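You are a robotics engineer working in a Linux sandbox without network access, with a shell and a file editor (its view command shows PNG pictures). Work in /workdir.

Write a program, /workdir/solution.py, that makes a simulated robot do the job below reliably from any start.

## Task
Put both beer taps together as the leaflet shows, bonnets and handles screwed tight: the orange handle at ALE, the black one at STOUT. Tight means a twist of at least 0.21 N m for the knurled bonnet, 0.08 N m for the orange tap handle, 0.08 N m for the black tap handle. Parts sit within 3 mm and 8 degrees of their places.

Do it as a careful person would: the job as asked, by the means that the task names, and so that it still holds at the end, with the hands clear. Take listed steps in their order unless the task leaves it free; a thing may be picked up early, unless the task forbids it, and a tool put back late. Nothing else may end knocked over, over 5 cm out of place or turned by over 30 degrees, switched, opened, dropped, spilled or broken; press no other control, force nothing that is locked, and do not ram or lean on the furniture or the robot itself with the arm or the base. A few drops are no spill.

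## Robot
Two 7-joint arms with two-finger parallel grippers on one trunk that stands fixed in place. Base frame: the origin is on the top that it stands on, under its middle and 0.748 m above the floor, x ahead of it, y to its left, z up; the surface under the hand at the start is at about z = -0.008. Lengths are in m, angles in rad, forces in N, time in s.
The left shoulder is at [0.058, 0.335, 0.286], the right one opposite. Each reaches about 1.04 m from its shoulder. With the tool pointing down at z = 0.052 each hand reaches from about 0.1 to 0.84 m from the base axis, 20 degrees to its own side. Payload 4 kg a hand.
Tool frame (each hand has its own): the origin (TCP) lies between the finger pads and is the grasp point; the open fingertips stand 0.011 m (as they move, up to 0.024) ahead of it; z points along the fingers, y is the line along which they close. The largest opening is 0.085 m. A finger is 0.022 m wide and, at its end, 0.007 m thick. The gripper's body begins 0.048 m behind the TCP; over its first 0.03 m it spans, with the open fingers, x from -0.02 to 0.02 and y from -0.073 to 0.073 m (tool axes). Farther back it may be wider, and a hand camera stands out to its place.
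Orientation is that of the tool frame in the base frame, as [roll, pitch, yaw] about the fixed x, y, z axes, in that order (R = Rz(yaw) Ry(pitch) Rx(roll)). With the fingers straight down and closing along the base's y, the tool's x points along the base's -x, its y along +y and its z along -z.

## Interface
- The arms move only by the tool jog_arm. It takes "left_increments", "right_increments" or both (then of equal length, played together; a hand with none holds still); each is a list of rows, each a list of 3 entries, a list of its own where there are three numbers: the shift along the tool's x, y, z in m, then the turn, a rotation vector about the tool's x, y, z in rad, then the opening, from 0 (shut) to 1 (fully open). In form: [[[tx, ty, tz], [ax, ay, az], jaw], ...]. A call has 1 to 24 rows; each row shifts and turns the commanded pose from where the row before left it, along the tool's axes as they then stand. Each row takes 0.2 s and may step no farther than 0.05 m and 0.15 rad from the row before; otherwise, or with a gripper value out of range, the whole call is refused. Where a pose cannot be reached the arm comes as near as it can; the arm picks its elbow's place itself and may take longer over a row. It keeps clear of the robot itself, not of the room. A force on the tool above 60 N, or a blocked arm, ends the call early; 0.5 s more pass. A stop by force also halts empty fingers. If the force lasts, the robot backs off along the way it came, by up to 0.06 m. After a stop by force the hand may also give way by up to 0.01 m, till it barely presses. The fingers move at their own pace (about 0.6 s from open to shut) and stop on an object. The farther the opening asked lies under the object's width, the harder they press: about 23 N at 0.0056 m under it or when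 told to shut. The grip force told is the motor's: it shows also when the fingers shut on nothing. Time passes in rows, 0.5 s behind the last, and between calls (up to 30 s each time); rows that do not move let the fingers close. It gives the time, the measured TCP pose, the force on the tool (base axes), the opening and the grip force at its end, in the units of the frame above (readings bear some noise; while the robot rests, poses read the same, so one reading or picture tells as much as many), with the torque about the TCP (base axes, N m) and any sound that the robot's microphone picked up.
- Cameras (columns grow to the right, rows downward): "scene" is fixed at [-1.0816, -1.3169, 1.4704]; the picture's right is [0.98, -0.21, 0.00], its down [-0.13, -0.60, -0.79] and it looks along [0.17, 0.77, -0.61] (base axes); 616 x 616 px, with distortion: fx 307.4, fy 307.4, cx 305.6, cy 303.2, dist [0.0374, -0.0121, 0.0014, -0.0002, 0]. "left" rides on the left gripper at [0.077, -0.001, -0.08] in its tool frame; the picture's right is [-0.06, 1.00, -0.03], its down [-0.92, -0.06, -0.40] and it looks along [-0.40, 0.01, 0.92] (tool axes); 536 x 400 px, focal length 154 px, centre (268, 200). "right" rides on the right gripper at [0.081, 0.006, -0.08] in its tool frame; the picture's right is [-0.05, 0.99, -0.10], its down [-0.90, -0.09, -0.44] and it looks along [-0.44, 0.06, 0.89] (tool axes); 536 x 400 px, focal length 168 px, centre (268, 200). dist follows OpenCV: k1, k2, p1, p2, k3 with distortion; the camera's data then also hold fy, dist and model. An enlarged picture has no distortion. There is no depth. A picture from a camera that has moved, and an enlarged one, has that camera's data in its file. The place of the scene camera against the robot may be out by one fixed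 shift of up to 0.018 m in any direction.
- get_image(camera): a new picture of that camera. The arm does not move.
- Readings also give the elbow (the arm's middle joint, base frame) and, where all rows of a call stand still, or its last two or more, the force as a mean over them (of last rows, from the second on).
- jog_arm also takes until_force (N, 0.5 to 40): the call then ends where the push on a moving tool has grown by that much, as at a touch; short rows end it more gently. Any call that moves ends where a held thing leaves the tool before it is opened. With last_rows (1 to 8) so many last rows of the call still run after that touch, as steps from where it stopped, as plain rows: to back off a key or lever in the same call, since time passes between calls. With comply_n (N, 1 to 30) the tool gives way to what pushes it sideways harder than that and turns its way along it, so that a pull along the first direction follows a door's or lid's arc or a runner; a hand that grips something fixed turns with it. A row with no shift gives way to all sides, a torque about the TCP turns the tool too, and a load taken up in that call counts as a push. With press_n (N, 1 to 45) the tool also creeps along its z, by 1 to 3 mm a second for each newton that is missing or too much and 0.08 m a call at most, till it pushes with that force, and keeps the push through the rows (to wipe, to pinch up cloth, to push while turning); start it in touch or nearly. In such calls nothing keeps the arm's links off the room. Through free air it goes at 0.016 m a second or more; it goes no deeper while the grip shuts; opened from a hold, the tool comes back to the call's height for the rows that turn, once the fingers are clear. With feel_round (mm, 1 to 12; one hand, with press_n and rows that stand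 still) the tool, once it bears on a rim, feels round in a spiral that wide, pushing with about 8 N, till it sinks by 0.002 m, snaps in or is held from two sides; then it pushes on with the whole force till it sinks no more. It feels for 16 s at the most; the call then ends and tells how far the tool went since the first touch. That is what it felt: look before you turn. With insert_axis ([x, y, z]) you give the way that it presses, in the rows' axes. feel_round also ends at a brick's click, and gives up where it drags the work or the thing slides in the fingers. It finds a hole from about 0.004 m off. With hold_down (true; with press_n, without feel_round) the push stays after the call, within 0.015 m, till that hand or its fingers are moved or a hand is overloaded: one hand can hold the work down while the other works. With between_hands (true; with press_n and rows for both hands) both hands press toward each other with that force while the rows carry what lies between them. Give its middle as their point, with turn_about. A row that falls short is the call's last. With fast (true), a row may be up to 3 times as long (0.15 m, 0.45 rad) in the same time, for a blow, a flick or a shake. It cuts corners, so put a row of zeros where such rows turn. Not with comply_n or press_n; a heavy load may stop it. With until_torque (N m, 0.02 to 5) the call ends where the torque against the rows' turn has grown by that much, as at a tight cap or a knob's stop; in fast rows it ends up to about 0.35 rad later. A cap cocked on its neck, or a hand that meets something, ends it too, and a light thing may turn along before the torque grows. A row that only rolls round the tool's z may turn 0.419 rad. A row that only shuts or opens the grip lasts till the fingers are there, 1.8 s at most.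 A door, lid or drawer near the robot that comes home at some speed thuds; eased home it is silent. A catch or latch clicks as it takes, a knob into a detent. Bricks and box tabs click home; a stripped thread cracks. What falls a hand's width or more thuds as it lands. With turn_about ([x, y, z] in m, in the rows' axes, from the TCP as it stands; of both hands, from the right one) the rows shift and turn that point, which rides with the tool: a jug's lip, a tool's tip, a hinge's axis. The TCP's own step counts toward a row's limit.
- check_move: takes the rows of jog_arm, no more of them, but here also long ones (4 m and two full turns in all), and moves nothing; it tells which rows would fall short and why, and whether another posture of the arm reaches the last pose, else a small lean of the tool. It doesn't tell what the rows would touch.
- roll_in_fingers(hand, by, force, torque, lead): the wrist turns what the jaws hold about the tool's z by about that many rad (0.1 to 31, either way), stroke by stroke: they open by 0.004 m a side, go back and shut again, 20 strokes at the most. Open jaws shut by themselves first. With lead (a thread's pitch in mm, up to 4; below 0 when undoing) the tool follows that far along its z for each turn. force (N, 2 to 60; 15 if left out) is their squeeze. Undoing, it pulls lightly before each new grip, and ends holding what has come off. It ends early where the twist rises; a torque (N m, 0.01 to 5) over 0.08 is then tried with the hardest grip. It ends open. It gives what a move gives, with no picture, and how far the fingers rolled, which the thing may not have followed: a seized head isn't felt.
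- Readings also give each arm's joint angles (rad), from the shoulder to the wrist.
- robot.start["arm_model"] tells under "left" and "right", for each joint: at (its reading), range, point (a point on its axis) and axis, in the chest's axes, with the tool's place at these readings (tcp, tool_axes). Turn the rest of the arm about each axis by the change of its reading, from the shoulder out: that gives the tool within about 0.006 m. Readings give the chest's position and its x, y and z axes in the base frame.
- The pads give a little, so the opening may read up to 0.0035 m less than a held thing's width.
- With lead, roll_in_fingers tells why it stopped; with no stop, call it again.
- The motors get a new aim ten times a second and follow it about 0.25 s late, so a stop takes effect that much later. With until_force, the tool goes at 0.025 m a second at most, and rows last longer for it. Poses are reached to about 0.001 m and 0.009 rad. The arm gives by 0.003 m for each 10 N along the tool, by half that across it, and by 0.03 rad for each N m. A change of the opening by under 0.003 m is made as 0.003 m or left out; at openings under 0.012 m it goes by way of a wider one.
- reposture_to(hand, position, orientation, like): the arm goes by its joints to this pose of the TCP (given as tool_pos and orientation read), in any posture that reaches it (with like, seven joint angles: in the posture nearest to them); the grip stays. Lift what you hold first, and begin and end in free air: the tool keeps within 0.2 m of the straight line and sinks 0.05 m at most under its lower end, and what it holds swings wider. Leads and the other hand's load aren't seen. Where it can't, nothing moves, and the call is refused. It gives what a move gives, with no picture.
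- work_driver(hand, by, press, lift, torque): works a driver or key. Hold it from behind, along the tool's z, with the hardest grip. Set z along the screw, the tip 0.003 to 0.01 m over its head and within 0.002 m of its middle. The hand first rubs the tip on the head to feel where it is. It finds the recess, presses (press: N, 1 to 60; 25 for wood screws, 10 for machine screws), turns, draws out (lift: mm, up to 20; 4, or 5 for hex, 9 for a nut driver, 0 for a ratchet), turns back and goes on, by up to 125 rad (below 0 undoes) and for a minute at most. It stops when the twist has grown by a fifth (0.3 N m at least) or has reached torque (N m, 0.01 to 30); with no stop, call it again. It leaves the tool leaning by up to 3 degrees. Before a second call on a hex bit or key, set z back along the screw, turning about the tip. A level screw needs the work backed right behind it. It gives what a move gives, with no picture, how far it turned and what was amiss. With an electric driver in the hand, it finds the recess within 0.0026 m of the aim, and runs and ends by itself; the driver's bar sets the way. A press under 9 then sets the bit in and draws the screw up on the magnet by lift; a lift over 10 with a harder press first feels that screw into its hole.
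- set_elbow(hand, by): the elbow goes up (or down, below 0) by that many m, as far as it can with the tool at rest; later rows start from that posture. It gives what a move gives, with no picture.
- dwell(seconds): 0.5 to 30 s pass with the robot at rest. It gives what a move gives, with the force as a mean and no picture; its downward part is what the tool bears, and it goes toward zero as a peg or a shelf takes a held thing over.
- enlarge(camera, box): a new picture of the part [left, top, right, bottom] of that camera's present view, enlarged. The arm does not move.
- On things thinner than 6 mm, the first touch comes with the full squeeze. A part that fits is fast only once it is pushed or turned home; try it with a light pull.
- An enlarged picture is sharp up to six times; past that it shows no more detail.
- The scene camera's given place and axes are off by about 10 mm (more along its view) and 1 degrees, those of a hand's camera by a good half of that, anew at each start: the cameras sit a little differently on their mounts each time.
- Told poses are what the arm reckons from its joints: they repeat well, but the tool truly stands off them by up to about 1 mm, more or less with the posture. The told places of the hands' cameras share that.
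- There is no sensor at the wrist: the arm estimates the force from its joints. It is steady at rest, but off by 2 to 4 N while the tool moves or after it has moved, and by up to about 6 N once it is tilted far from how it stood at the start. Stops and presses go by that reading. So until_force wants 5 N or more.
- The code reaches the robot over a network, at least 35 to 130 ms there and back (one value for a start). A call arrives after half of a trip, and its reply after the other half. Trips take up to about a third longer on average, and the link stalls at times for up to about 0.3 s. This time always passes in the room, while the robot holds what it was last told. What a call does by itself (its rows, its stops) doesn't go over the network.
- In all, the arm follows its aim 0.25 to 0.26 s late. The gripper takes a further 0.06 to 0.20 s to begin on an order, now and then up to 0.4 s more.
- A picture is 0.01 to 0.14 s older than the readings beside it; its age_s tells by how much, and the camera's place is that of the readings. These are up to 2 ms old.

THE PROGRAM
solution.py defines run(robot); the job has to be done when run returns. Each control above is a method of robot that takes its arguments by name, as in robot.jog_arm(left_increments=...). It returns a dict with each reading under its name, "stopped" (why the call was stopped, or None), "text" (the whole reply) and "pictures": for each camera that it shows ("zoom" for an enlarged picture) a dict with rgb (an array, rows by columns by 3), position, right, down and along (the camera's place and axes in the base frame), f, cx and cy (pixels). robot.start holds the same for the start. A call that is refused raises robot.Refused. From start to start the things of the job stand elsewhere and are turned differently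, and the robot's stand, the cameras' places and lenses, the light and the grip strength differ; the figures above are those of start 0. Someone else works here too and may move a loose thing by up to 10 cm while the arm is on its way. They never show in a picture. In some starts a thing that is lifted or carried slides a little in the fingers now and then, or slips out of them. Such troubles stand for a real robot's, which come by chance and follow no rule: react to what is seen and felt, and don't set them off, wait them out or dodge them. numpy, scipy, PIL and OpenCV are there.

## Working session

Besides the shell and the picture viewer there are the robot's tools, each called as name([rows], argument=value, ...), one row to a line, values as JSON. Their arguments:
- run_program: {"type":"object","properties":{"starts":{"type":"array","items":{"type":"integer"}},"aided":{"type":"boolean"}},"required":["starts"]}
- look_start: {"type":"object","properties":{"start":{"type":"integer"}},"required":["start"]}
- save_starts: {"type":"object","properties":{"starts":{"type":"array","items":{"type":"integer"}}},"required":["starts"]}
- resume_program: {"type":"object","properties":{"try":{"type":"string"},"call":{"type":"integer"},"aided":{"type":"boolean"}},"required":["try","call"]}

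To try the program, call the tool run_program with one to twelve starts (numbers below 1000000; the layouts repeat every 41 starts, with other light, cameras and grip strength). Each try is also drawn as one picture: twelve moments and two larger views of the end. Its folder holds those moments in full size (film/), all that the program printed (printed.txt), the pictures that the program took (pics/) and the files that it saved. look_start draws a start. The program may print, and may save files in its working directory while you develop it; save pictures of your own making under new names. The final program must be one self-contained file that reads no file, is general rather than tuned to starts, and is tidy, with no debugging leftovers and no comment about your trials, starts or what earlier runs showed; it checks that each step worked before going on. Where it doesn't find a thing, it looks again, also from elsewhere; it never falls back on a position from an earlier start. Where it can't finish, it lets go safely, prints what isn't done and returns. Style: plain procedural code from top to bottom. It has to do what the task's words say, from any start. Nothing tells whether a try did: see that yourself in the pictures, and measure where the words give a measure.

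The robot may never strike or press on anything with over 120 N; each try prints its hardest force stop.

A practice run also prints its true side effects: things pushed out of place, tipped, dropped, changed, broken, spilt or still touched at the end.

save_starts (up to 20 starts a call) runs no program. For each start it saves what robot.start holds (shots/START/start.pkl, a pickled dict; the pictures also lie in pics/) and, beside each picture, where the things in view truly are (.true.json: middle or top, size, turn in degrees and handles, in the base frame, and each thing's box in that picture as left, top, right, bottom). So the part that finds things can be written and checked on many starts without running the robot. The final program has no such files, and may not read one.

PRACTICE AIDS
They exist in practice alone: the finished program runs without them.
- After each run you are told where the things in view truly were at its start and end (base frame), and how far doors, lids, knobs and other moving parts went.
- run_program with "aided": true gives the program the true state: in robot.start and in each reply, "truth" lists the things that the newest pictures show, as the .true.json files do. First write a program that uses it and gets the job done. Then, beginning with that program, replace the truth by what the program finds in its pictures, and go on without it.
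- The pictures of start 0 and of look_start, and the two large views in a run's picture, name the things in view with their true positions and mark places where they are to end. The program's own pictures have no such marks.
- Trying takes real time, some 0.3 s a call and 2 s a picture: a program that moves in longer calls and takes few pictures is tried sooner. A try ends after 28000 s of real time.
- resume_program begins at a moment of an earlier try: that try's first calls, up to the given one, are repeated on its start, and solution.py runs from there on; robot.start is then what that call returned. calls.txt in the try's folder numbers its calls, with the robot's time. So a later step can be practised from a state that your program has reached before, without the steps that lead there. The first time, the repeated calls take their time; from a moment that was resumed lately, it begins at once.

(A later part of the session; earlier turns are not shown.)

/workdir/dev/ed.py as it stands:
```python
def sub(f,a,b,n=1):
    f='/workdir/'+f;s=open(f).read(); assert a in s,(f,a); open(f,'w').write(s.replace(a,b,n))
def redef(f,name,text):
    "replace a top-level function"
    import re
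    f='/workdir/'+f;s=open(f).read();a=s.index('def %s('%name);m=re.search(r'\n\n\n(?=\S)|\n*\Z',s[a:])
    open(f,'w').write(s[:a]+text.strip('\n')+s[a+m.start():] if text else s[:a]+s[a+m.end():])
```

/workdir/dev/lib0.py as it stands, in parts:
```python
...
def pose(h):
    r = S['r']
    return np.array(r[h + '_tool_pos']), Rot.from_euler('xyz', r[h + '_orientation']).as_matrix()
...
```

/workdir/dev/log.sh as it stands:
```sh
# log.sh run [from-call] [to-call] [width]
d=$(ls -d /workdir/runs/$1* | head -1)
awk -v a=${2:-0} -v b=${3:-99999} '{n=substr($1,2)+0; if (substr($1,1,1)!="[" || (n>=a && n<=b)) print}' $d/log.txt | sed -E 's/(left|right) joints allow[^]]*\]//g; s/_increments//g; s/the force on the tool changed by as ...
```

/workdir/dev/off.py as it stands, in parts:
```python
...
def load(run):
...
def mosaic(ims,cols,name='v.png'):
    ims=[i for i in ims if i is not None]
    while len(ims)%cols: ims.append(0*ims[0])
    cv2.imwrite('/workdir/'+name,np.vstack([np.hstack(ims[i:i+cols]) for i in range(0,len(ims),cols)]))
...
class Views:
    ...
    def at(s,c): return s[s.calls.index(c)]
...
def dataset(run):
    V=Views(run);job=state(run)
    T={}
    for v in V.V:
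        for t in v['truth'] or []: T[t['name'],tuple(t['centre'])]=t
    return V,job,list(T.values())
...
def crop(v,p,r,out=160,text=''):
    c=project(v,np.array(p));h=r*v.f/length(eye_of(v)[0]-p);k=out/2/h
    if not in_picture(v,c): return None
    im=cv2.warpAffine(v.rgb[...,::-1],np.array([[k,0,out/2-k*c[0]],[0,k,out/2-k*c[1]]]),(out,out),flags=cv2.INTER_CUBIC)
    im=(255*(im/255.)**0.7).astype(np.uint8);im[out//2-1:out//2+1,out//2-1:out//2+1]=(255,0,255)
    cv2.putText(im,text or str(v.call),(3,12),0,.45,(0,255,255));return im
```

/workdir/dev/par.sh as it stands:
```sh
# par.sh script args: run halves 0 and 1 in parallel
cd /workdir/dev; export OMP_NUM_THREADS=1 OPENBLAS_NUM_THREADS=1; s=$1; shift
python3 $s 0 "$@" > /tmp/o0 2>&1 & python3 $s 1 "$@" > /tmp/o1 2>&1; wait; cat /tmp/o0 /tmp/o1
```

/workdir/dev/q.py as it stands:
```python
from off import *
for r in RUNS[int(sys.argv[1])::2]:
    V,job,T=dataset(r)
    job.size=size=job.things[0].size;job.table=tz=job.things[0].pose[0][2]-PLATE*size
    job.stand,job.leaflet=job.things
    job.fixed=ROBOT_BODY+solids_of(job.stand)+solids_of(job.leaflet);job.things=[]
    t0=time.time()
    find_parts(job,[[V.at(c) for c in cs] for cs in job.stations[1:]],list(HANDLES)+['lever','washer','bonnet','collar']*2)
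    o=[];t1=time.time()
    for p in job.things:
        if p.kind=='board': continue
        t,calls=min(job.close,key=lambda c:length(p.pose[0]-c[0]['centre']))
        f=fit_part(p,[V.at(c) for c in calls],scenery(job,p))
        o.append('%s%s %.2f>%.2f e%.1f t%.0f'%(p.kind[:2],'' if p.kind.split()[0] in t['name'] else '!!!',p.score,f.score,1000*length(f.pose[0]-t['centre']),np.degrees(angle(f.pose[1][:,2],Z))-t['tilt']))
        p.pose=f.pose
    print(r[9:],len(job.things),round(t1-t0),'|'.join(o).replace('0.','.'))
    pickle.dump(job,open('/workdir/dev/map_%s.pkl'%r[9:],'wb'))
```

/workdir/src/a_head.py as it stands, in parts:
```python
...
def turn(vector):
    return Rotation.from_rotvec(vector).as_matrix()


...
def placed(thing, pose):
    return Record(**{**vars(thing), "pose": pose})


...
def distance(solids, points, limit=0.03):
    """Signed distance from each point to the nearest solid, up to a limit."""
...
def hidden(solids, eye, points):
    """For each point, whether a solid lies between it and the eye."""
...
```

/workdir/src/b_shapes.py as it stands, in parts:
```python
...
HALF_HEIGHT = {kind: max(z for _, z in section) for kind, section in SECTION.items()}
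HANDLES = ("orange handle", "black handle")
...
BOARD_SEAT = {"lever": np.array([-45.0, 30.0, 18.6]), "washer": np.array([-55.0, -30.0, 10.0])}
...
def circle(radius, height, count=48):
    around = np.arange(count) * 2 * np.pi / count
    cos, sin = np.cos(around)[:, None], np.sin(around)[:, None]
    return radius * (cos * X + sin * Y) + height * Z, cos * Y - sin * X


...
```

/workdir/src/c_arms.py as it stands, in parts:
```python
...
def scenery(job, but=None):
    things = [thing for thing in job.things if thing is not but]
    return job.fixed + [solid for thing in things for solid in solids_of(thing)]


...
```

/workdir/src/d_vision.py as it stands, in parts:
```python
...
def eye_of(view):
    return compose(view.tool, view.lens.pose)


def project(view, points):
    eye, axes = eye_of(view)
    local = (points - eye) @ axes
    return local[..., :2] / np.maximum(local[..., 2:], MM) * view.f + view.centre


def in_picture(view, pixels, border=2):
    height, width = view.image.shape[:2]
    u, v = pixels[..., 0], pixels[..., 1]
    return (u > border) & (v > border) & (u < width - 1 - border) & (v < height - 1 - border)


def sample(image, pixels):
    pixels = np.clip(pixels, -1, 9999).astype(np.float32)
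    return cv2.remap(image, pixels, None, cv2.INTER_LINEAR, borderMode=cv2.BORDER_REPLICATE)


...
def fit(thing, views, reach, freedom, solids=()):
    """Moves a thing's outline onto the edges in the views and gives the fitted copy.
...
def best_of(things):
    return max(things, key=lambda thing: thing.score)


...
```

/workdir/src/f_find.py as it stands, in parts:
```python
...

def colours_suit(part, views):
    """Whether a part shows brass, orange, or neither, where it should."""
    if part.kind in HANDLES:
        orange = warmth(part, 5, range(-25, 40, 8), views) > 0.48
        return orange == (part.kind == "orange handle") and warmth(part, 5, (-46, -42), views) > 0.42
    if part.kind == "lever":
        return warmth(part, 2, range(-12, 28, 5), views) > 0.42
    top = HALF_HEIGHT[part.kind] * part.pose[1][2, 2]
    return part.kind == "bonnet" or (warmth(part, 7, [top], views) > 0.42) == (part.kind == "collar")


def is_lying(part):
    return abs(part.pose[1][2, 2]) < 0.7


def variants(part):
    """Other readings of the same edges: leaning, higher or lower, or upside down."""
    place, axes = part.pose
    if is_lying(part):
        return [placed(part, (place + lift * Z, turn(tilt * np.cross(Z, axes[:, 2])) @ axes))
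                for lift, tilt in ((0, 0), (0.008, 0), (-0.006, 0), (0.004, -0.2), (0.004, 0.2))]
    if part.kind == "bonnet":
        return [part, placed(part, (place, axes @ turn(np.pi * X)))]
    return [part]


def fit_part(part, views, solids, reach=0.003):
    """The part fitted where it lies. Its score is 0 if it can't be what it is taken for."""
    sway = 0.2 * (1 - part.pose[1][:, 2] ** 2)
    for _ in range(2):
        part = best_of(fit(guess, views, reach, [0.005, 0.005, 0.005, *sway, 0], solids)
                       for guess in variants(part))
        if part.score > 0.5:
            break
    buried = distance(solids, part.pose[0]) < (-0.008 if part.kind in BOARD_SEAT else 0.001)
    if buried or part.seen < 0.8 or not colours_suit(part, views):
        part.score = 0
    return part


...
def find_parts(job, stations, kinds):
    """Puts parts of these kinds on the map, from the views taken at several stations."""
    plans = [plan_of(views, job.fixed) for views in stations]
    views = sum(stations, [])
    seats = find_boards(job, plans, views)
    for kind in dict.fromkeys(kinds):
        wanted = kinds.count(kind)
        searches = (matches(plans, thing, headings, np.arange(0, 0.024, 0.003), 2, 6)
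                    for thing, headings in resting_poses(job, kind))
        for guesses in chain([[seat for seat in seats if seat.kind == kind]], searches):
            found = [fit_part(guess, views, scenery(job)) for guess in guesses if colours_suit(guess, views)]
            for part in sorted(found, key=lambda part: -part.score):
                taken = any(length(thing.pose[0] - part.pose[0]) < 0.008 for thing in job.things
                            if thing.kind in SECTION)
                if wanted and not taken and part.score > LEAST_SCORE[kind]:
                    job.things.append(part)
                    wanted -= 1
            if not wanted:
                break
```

```bash
cd /workdir && cat > dev/q2.py <<'E'
from off import *
ims=[]
for r,name,k in (('022_start101','lever',-1),('023_start111','lever',1),('022_start82','collar',-1),('022_start86','collar',1),('022_start104','collar',-1),('023_start112','collar',1)):
    V,job,T=dataset(r);m=pickle.load(open('map_%s.pkl'%r[9:],'rb'))
    for t,calls in job.close:
        if name in t['name'] and np.sign(t['centre'][1])==k:
            print(r,t['centre'],t['tilt'],t['yaw']);ims+=[crop(V.at(c),t['centre'],0.04,210,r[9:]) for c in calls];break
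mosaic(ims,6)
E
cd dev && python3 q2.py
```

```text
022_start101 [0.246, -0.252, 0.025] 5 93.0
023_start111 [0.332, 0.24, 0.03] 5 85.0
022_start82 [0.344, -0.057, -0.003] 0 -145.0
022_start86 [0.282, 0.029, 0.0] 0 -162.0
022_start104 [0.273, -0.017, 0.003] 0 130.0
023_start112 [0.259, 0.007, 0.006] 0 -128.0
```

View /workdir/v.png

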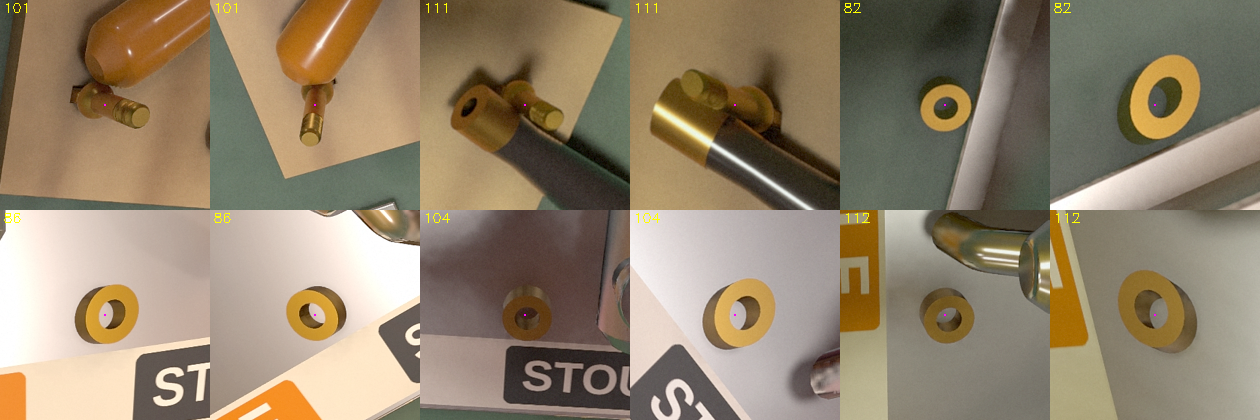

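```bash
cd /workdir && python3 - <<'E'
import sys;sys.path.insert(0,'/workdir/dev')
from ed import *
redef('src/f_find.py','warmth','''
def warmth(thing, marks, views, solids):
    """How much more red than blue a thing shows at some marks, glints aside."""
    points, found = thing.pose[0] + marks @ thing.pose[1].T * thing.size, [0.0]
    for view in views:
        pixels = project(view, points)
        red, green, blue = sample(view.rgb, pixels[None])[0].T + 1.0
        shows = in_picture(view, pixels) & ~hidden(solids + view.blockers, eye_of(view)[0], points)
        found += list(((red - blue) / (red + blue))[shows & (green < 235)])
    return np.median(found)
''')
redef('src/f_find.py','colours_suit','''
def colours_suit(part, views, solids):
    """Whether a part shows brass, orange, or neither, where it should."""
    def warm(radius, heights):
        return warmth(part, np.vstack([circle(radius, z, 8)[0] for z in heights]), views, solids)

    if part.kind in HANDLES:
        orange = warm(5, range(-25, 40, 8)) > 0.48
        return orange == (part.kind == "orange handle") and warm(5, (-46, -42)) > 0.42
    if part.kind == "lever":
        return warm(2, range(-12, 28, 5)) > 0.42
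    brass = warm(7, [HALF_HEIGHT[part.kind] * part.pose[1][2, 2]]) > 0.3
    return part.kind == "bonnet" or brass == (part.kind == "collar")
''')
redef('src/f_find.py','variants','''
def variants(part):
    """Other readings of the same edges: leaning, higher or lower, or upside down."""
    place, axes = part.pose
    if is_lying(part):
        return [placed(part, (place + lift * Z, turn(tilt * np.cross(Z, axes[:, 2])) @ axes))
                for lift, tilt in ((0.008, 0), (-0.006, 0), (0.004, -0.2), (0.004, 0.2))]
    foot = HALF_HEIGHT[part.kind] * part.size * Z
    leans = [placed(part, (place - foot + turn(0.1 * way) @ foot, turn(0.1 * way) @ axes))
             for way in (X, -X, Y, -Y)]
    return [placed(part, (place, axes @ turn(np.pi * X)))] if part.kind == "bonnet" else leans
''')
redef('src/f_find.py','fit_part','''
def fit_part(part, views, solids, reach=0.003):
    """The part fitted where it lies. Its score is 0 if it hardly shows or has no room there."""
    freedom = [0.005, 0.005, 0.005, *(0.2 * (1 - part.pose[1][:, 2] ** 2)), 0]
    best = fit(part, views, reach, freedom, solids)
    for _ in range(2):
        if best.score < 0.55:
            others = [fit(guess, views, reach, freedom, solids) for guess in variants(part)]
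            part = best = best_of([best] + others)
    if best.seen < 0.8 or distance(solids, best.pose[0]) < (-0.008 if part.kind in BOARD_SEAT else 0.001):
        best.score = 0
    return best
''')
sub('src/f_find.py','''            found = [fit_part(guess, views, scenery(job)) for guess in guesses if colours_suit(guess, views)]
''','''            solids = scenery(job)
            found = [fit_part(guess, views, solids) for guess in guesses if colours_suit(guess, views, solids)]
''')
E
sh dev/par.sh q.py | cut -c1-230 | grep -E "^(82|101|104|111|114|90|118) "; cut -c1-12 /tmp/o0 /tmp/o1 | tr '\n' ' '; cp dev/q.py dev/qfind.py
```

```text
82 12 17 or .63>.55 e1.2 t-1|bl .56>.52 e.7 t-1|le .57>.59 e1.0 t0|le .44>.56 e1.0 t0|wa .81>.87 e1.3 t1|wa .77>.88 e.8 t0|bo .66>.66 e1.4 t0|bo .63>.66 e.9 t1|co .76>.80 e.6 t0|co .72>.84 e.9 t1
90 12 23 or .41>.55 e1.1 t2|bl .58>.64 e1.0 t1|le .55>.61 e.4 t1|le .55>.64 e.4 t0|wa .88>.86 e1.2 t0|wa .65>.86 e1.5 t1|bo .62>.74 e.6 t0|bo .58>.43 e.7 t-0|co .80>.85 e1.3 t0|co .76>.83 e2.3 t1
111 12 25 or .62>.61 e1.3 t-1|bl .57>.57 e.6 t0|le .46>.46 e.9 t-0|le .46>.67 e.9 t0|wa .80>.88 e1.9 t0|wa .80>.79 e1.1 t1|bo .68>.72 e.6 t-0|bo .65>.61 e1.0 t1|co .77>.82 e2.2 t0|co!!! .45>.00 e169.2 t68
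114 12 23 or .65>.67 e1.6 t0|bl .61>.56 e1.0 t1|le .53>.61 e.3 t0|le .48>.62 e.6 t0|wa .80>.88 e1.0 t0|wa .80>.88 e1.0 t0|bo .65>.66 e.6 t1|bo .54>.39 e.9 t-1|co .83>.90 e.2 t1|co .77>.77 e.6 t0
101 12 27 or .53>.66 e1.2 t1|bl .56>.59 e1.0 t0|le .53>.62 e1.7 t0|le .49>.61 e.9 t-0|wa .81>.87 e.9 t0|wa .75>.85 e1.2 t0|bo .76>.72 e1.5 t1|bo .73>.68 e1.0 t1|co .78>.88 e.9 t0|co .73>.81 e.9 t1
104 12 21 or .63>.59 e1.0 t-0|bl .54>.58 e1.1 t-0|le .52>.57 e.9 t0|le .52>.62 e.5 t0|wa .87>.90 e.2 t0|wa .81>.88 e.9 t0|bo .72>.72 e.6 t0|bo .59>.69 e.6 t0|co .79>.82 e.2 t1|co .70>.78 e2.2 t1
118 12 24 or .61>.69 e1.7 t1|bl .35>.55 e1.3 t-1|le .48>.61 e1.4 t0|le .37>.61 e.4 t0|wa .77>.88 e.8 t0|wa .76>.87 e1.2 t0|bo .66>.75 e1.0 t0|bo .62>.66 e1.7 t0|co .71>.86 e.6 t0|co .69>.85 e.8 t0
82 12 17 or  85 12 20 or  90 12 23 or  102 12 19 or 111 12 25 or 114 12 23 or 119 12 21 or 83 12 21 or  86 12 25 or  101 12 27 or 104 12 21 or 112 12 20 or 118 12 24 or 121 12 27 or 
```

```bash
cd /workdir && for r in $(grep -l "until_torque" runs/01*/log.txt); do echo $r $(grep -c until_torque $r); done; r=$(grep -l "torque -1 0.25" runs/01*/log.txt | head -1); grep -E "jog_arm" $r | sed -n 13,34p | sed -E "s/.*jog_arm //; s/_increments//; s/the torque grew.*/TQ/" | cut -c1-170; echo; sh dev/log.sh 019 0 999 420 | grep -E "jog_arm|roll_in" | sed -E "s/  \. //; s/the torque grew.*/TQ/" | head -24
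```

```text
runs/013_start0/log.txt 5
runs/016_start0/log.txt 11
runs/017_start0/log.txt 3
runs/018_start0/log.txt 12
runs/019_start0/log.txt 9
{'right': 2} p [0.254, -0.1144, 0.1015] F [1.6, -1.2, 2.0] M [0.37, 0.23, -0.18] gap 0.0288 23.0 | right joints allow a turn about the tool's z of: [1.745, -6.283]
{'right': 20, 'until_torque': 0.25} p [0.254, -0.1143, 0.1015] F [0.6, 0.8, 2.1] M [0.02, 0.07, -0.02] gap 0.0291 22.7 | right joints allow a turn about the tool's z of: 
{'right': 2} p [0.2539, -0.1143, 0.1015] F [0.7, 0.6, 2.0] M [0.02, 0.07, -0.08] gap 0.0363 0.1 | right joints allow a turn about the tool's z of: [1.745, -6.283]
{'right': 2} p [0.254, -0.1143, 0.1015] F [0.7, 0.7, 2.3] M [0.01, 0.07, -0.07] gap 0.0291 22.8 | right joints allow a turn about the tool's z of: [1.745, -6.283]
{'right': 20, 'until_torque': 0.1} p [0.254, -0.1142, 0.1015] F [0.4, 1.1, 2.8] M [0.02, 0.09, -0.24] gap 0.0288 23.1 | right joints allow a turn about the tool's z of: [
{'right': 2} p [0.254, -0.1142, 0.1016] F [-0.1, 0.7, 1.2] M [-0.01, 0.02, -0.03] gap 0.0363 0.1 | right joints allow a turn about the tool's z of: [1.745, -6.283]
{'right': 2} p [0.254, -0.1142, 0.1016] F [-0.1, 0.6, 1.5] M [-0.01, 0.04, -0.06] gap 0.0288 23.5 | right joints allow a turn about the tool's z of: [1.745, -6.283]
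{'right': 20, 'until_torque': 0.15} p [0.2541, -0.1141, 0.1016] F [-1.1, 1.5, 1.4] M [-0.11, -0.19, -0.13] gap 0.0288 22.8 | right joints allow a turn about the tool's z 
{'right': 2} p [0.254, -0.1141, 0.1015] F [-1.2, 1.3, 1.4] M [-0.08, -0.13, -0.05] gap 0.0363 0.0 | right joints allow a turn about the tool's z of: [1.745, -6.283]
{'right': 2} p [0.2541, -0.1141, 0.1016] F [-1.2, 1.2, 1.5] M [-0.08, -0.12, -0.04] gap 0.0288 22.7 | right joints allow a turn about the tool's z of: [1.745, -6.283]
{'right': 20, 'until_torque': 0.2} p [0.2541, -0.114, 0.1015] F [-0.9, 1.2, 0.7] M [-0.07, -0.14, -0.1] gap 0.0288 22.8 | right joints allow a turn about the tool's z of:
{'right': 2} p [0.2541, -0.114, 0.1015] F [-1.2, 1.2, 0.6] M [-0.05, -0.14, -0.04] gap 0.0363 0.0 | right joints allow a turn about the tool's z of: [1.745, -6.283]
{'right': 2} p [0.2541, -0.114, 0.1016] F [-1.3, 1.3, 0.8] M [-0.08, -0.17, -0.04] gap 0.0288 22.2 | right joints allow a turn about the tool's z of: [1.745, -6.283]
{'right': 20, 'until_torque': 0.25} p [0.2542, -0.1139, 0.1015] F [-1.3, 0.4, 1.1] M [0.09, -0.18, -0.07] gap 0.0288 23.0 | right joints allow a turn about the tool's z o
{'right': 2} p [0.2542, -0.1139, 0.1015] F [-1.3, 0.4, 1.0] M [0.09, -0.18, 0.02] gap 0.0363 0.1 | right joints allow a turn about the tool's z of: [1.745, -6.283]
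{'right': 2} p [0.2542, -0.1139, 0.1015] F [-1.3, 0.3, 1.1] M [0.1, -0.17, 0.02] gap 0.0288 22.7 | right joints allow a turn about the tool's z of: [1.745, -6.283]
{'right': 20, 'until_torque': 0.3} p [0.2542, -0.1139, 0.1015] F [-0.5, 0.6, 2.2] M [0.05, -0.1, -0.06] gap 0.0291 23.0 | right joints allow a turn about the tool's z of:
{'right': 2} p [0.2542, -0.1139, 0.1015] F [-0.6, 0.6, 2.2] M [0.08, -0.1, 0.01] gap 0.0363 0.1 | right joints allow a turn about the tool's z of: [1.571, -6.283]
{'right': 2} p [0.2542, -0.1139, 0.1015] F [-0.4, 0.6, 2.4] M [0.05, -0.11, 0.02] gap 0.0291 23.3 | right joints allow a turn about the tool's z of: [1.571, -6.283]
{'right': 20, 'until_torque': 0.35} p [0.2542, -0.1139, 0.1015] F [-0.4, 0.2, 2.0] M [0.17, 0.08, 0.06] gap 0.0291 22.3 | right joints allow a turn about the tool's z of:
{'right': 2} p [0.2542, -0.1139, 0.1015] F [-0.1, 0.0, 1.7] M [0.19, 0.1, 0.06] gap 0.0363 0.2 | right joints allow a turn about the tool's z of: [1.745, -6.283]
{'right': 2} p [0.2542, -0.1139, 0.1015] F [-0.1, 0.1, 1.9] M [0.21, 0.12, 0.04] gap 0.0291 22.6 | right joints allow a turn about the tool's z of: [1.745, -6.283]

[276 553 cpu0] roll_in_fingers {'hand': 'right', 'by': 31, 'force': 20, 'torque': 0.14, 'lead': 1.5} p [0.2544, -0.1148, 0.2033] F [0.6, 0.3, 0.5] M [-0.11, 0.09, -0.1] gap 0.0393 0.0 | fingers rolled: 12.392 strokes: 5
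[278 606 cpu0] roll_in_fingers {'hand': 'right', 'by': 31, 'force': 20, 'torque': 0.14, 'lead': 1.5} p [0.2534, -0.1148, 0.2013] F [0.1, 0.4, 0.5] M [-0.03, -0.07, 0.02] gap 0.0393 0.0 | fingers rolled: 8.762 strokes: 5 stopped: the twist at the wrist rose to the torque asked for
[280 607 cpu0] jog_arm {'right': 2} p [0.2534, -0.1148, 0.2013] F [0.1, 0.3, 0.6] M [-0.03, -0.08, 0.02] gap 0.0363 0.0 | 
[281 608 cpu0] jog_arm {'right': 2} p [0.2534, -0.1148, 0.2013] F [0.1, 0.2, 0.8] M [-0.05, -0.07, 0.03] gap 0.0267 22.7 | 
[282 610 cpu0] jog_arm {'right': 15, 'until_torque': 0.15} p [0.2533, -0.1146, 0.2013] F [0.8, 0.0, -0.1] M [-0.01, 0.06, 0.13] gap 0.0267 22.4 |  stopped in row 4 (right hand): TQ
[284 611 cpu0] jog_arm {'right': 2} p [0.2533, -0.1146, 0.2013] F [1.0, -0.1, -0.2] M [0.02, 0.11, -0.02] gap 0.0363 0.0 | 
[285 613 cpu0] jog_arm {'right': 2} p [0.2533, -0.1146, 0.2014] F [1.0, -0.2, 0.0] M [0.01, 0.1, -0.01] gap 0.0267 23.3 | 
[286 614 cpu0] jog_arm {'right': 15, 'until_torque': 0.15} p [0.2532, -0.1144, 0.2014] F [0.7, 1.5, -1.7] M [-0.13, 0.02, 0.08] gap 0.0267 22.9 |  stopped in row 4 (right hand): TQ
[288 615 cpu0] jog_arm {'right': 2} p [0.2531, -0.1143, 0.2013] F [1.4, 1.0, -1.5] M [-0.08, 0.13, -0.09] gap 0.0363 0.1 | 
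[289 617 cpu0] jog_arm {'right': 2} p [0.2532, -0.1143, 0.2014] F [1.4, 1.0, -1.2] M [-0.09, 0.14, -0.09] gap 0.0264 22.3 | 
[290 618 cpu0] jog_arm {'right': 15, 'until_torque': 0.2} p [0.2529, -0.1142, 0.2014] F [-0.3, -1.6, -0.8] M [0.24, -0.11, 0.15] gap 0.0264 23.1 |  stopped in row 4 (right hand): TQ
[292 620 cpu0] jog_arm {'right': 2} p [0.2529, -0.1142, 0.2014] F [0.6, -1.7, -1.0] M [0.26, 0.01, -0.05] gap 0.0363 0.0 | 
[293 621 cpu0] jog_arm {'right': 2} p [0.2529, -0.1142, 0.2015] F [0.6, -1.8, -0.7] M [0.26, 0.01, -0.05] gap 0.0264 22.8 | 
[294 623 cpu0] jog_arm {'right': 15, 'until_torque': 0.25} p [0.2528, -0.1139, 0.2014] F [-1.0, 0.2, 1.8] M [0.03, -0.24, 0.07] gap 0.0264 22.8 |  stopped in row 5 (right hand): TQ
[296 624 cpu0] jog_arm {'right': 2} p [0.2528, -0.1139, 0.2014] F [-0.8, 0.1, 1.5] M [0.06, -0.21, -0.16] gap 0.0363 0.0 | 
[297 626 cpu0] jog_arm {'right': 2} p [0.2528, -0.1139, 0.2015] F [-0.8, 0.0, 1.7] M [0.05, -0.2, -0.16] gap 0.0267 22.5 | 
[298 628 cpu0] jog_arm {'right': 15, 'until_torque': 0.15} p [0.2529, -0.114, 0.2015] F [0.4, 1.2, 1.0] M [-0.15, -0.08, -0.31] gap 0.0267 22.8 |  stopped in row 9 (right hand): TQ
[300 630 cpu0] jog_arm {'right': 2} p [0.2529, -0.1141, 0.2014] F [0.4, 1.1, 1.0] M [-0.13, -0.08, -0.19] gap 0.0363 0.0 | 
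[301 631 cpu0] jog_arm {'right': 2} p [0.2529, -0.1141, 0.2015] F [0.4, 1.1, 1.2] M [-0.15, -0.08, -0.19] gap 0.0267 23.4 | 
[302 634 cpu0] jog_arm {'right': 15, 'until_torque': 0.3} p [0.2528, -0.1137, 0.2015] F [0.3, 0.6, 1.0] M [0.0, -0.15, 0.05] gap 0.0267 22.3 |  stopped in row 11 (right hand): TQ
[304 635 cpu0] jog_arm {'right': 2} p [0.2527, -0.1137, 0.2015] F [-0.4, 0.4, 0.5] M [-0.11, -0.21, -0.11] gap 0.0363 0.0 | 
[305 637 cpu0] jog_arm {'right': 2} p [0.2527, -0.1138, 0.2015] F [-0.4, 0.3, 0.8] M [-0.13, -0.19, -0.1] gap 0.0267 22.8 | 
[306 640 cpu0] jog_arm {'right': 15, 'until_torque': 0.35} p [0.2528, -0.1134, 0.2014] F [-0.8, 0.6, 1.5] M [0.05, -0.16, 0.19] gap 0.0264 22.7 |  stopped in row 9 (right hand): TQ
[308 642 cpu0] jog_arm {'right': 2} p [0.2528, -0.1134, 0.2013] F [-1.1, 1.1, 1.8] M [-0.01, -0.17, -0.05] gap 0.0363 0.0 | 
```

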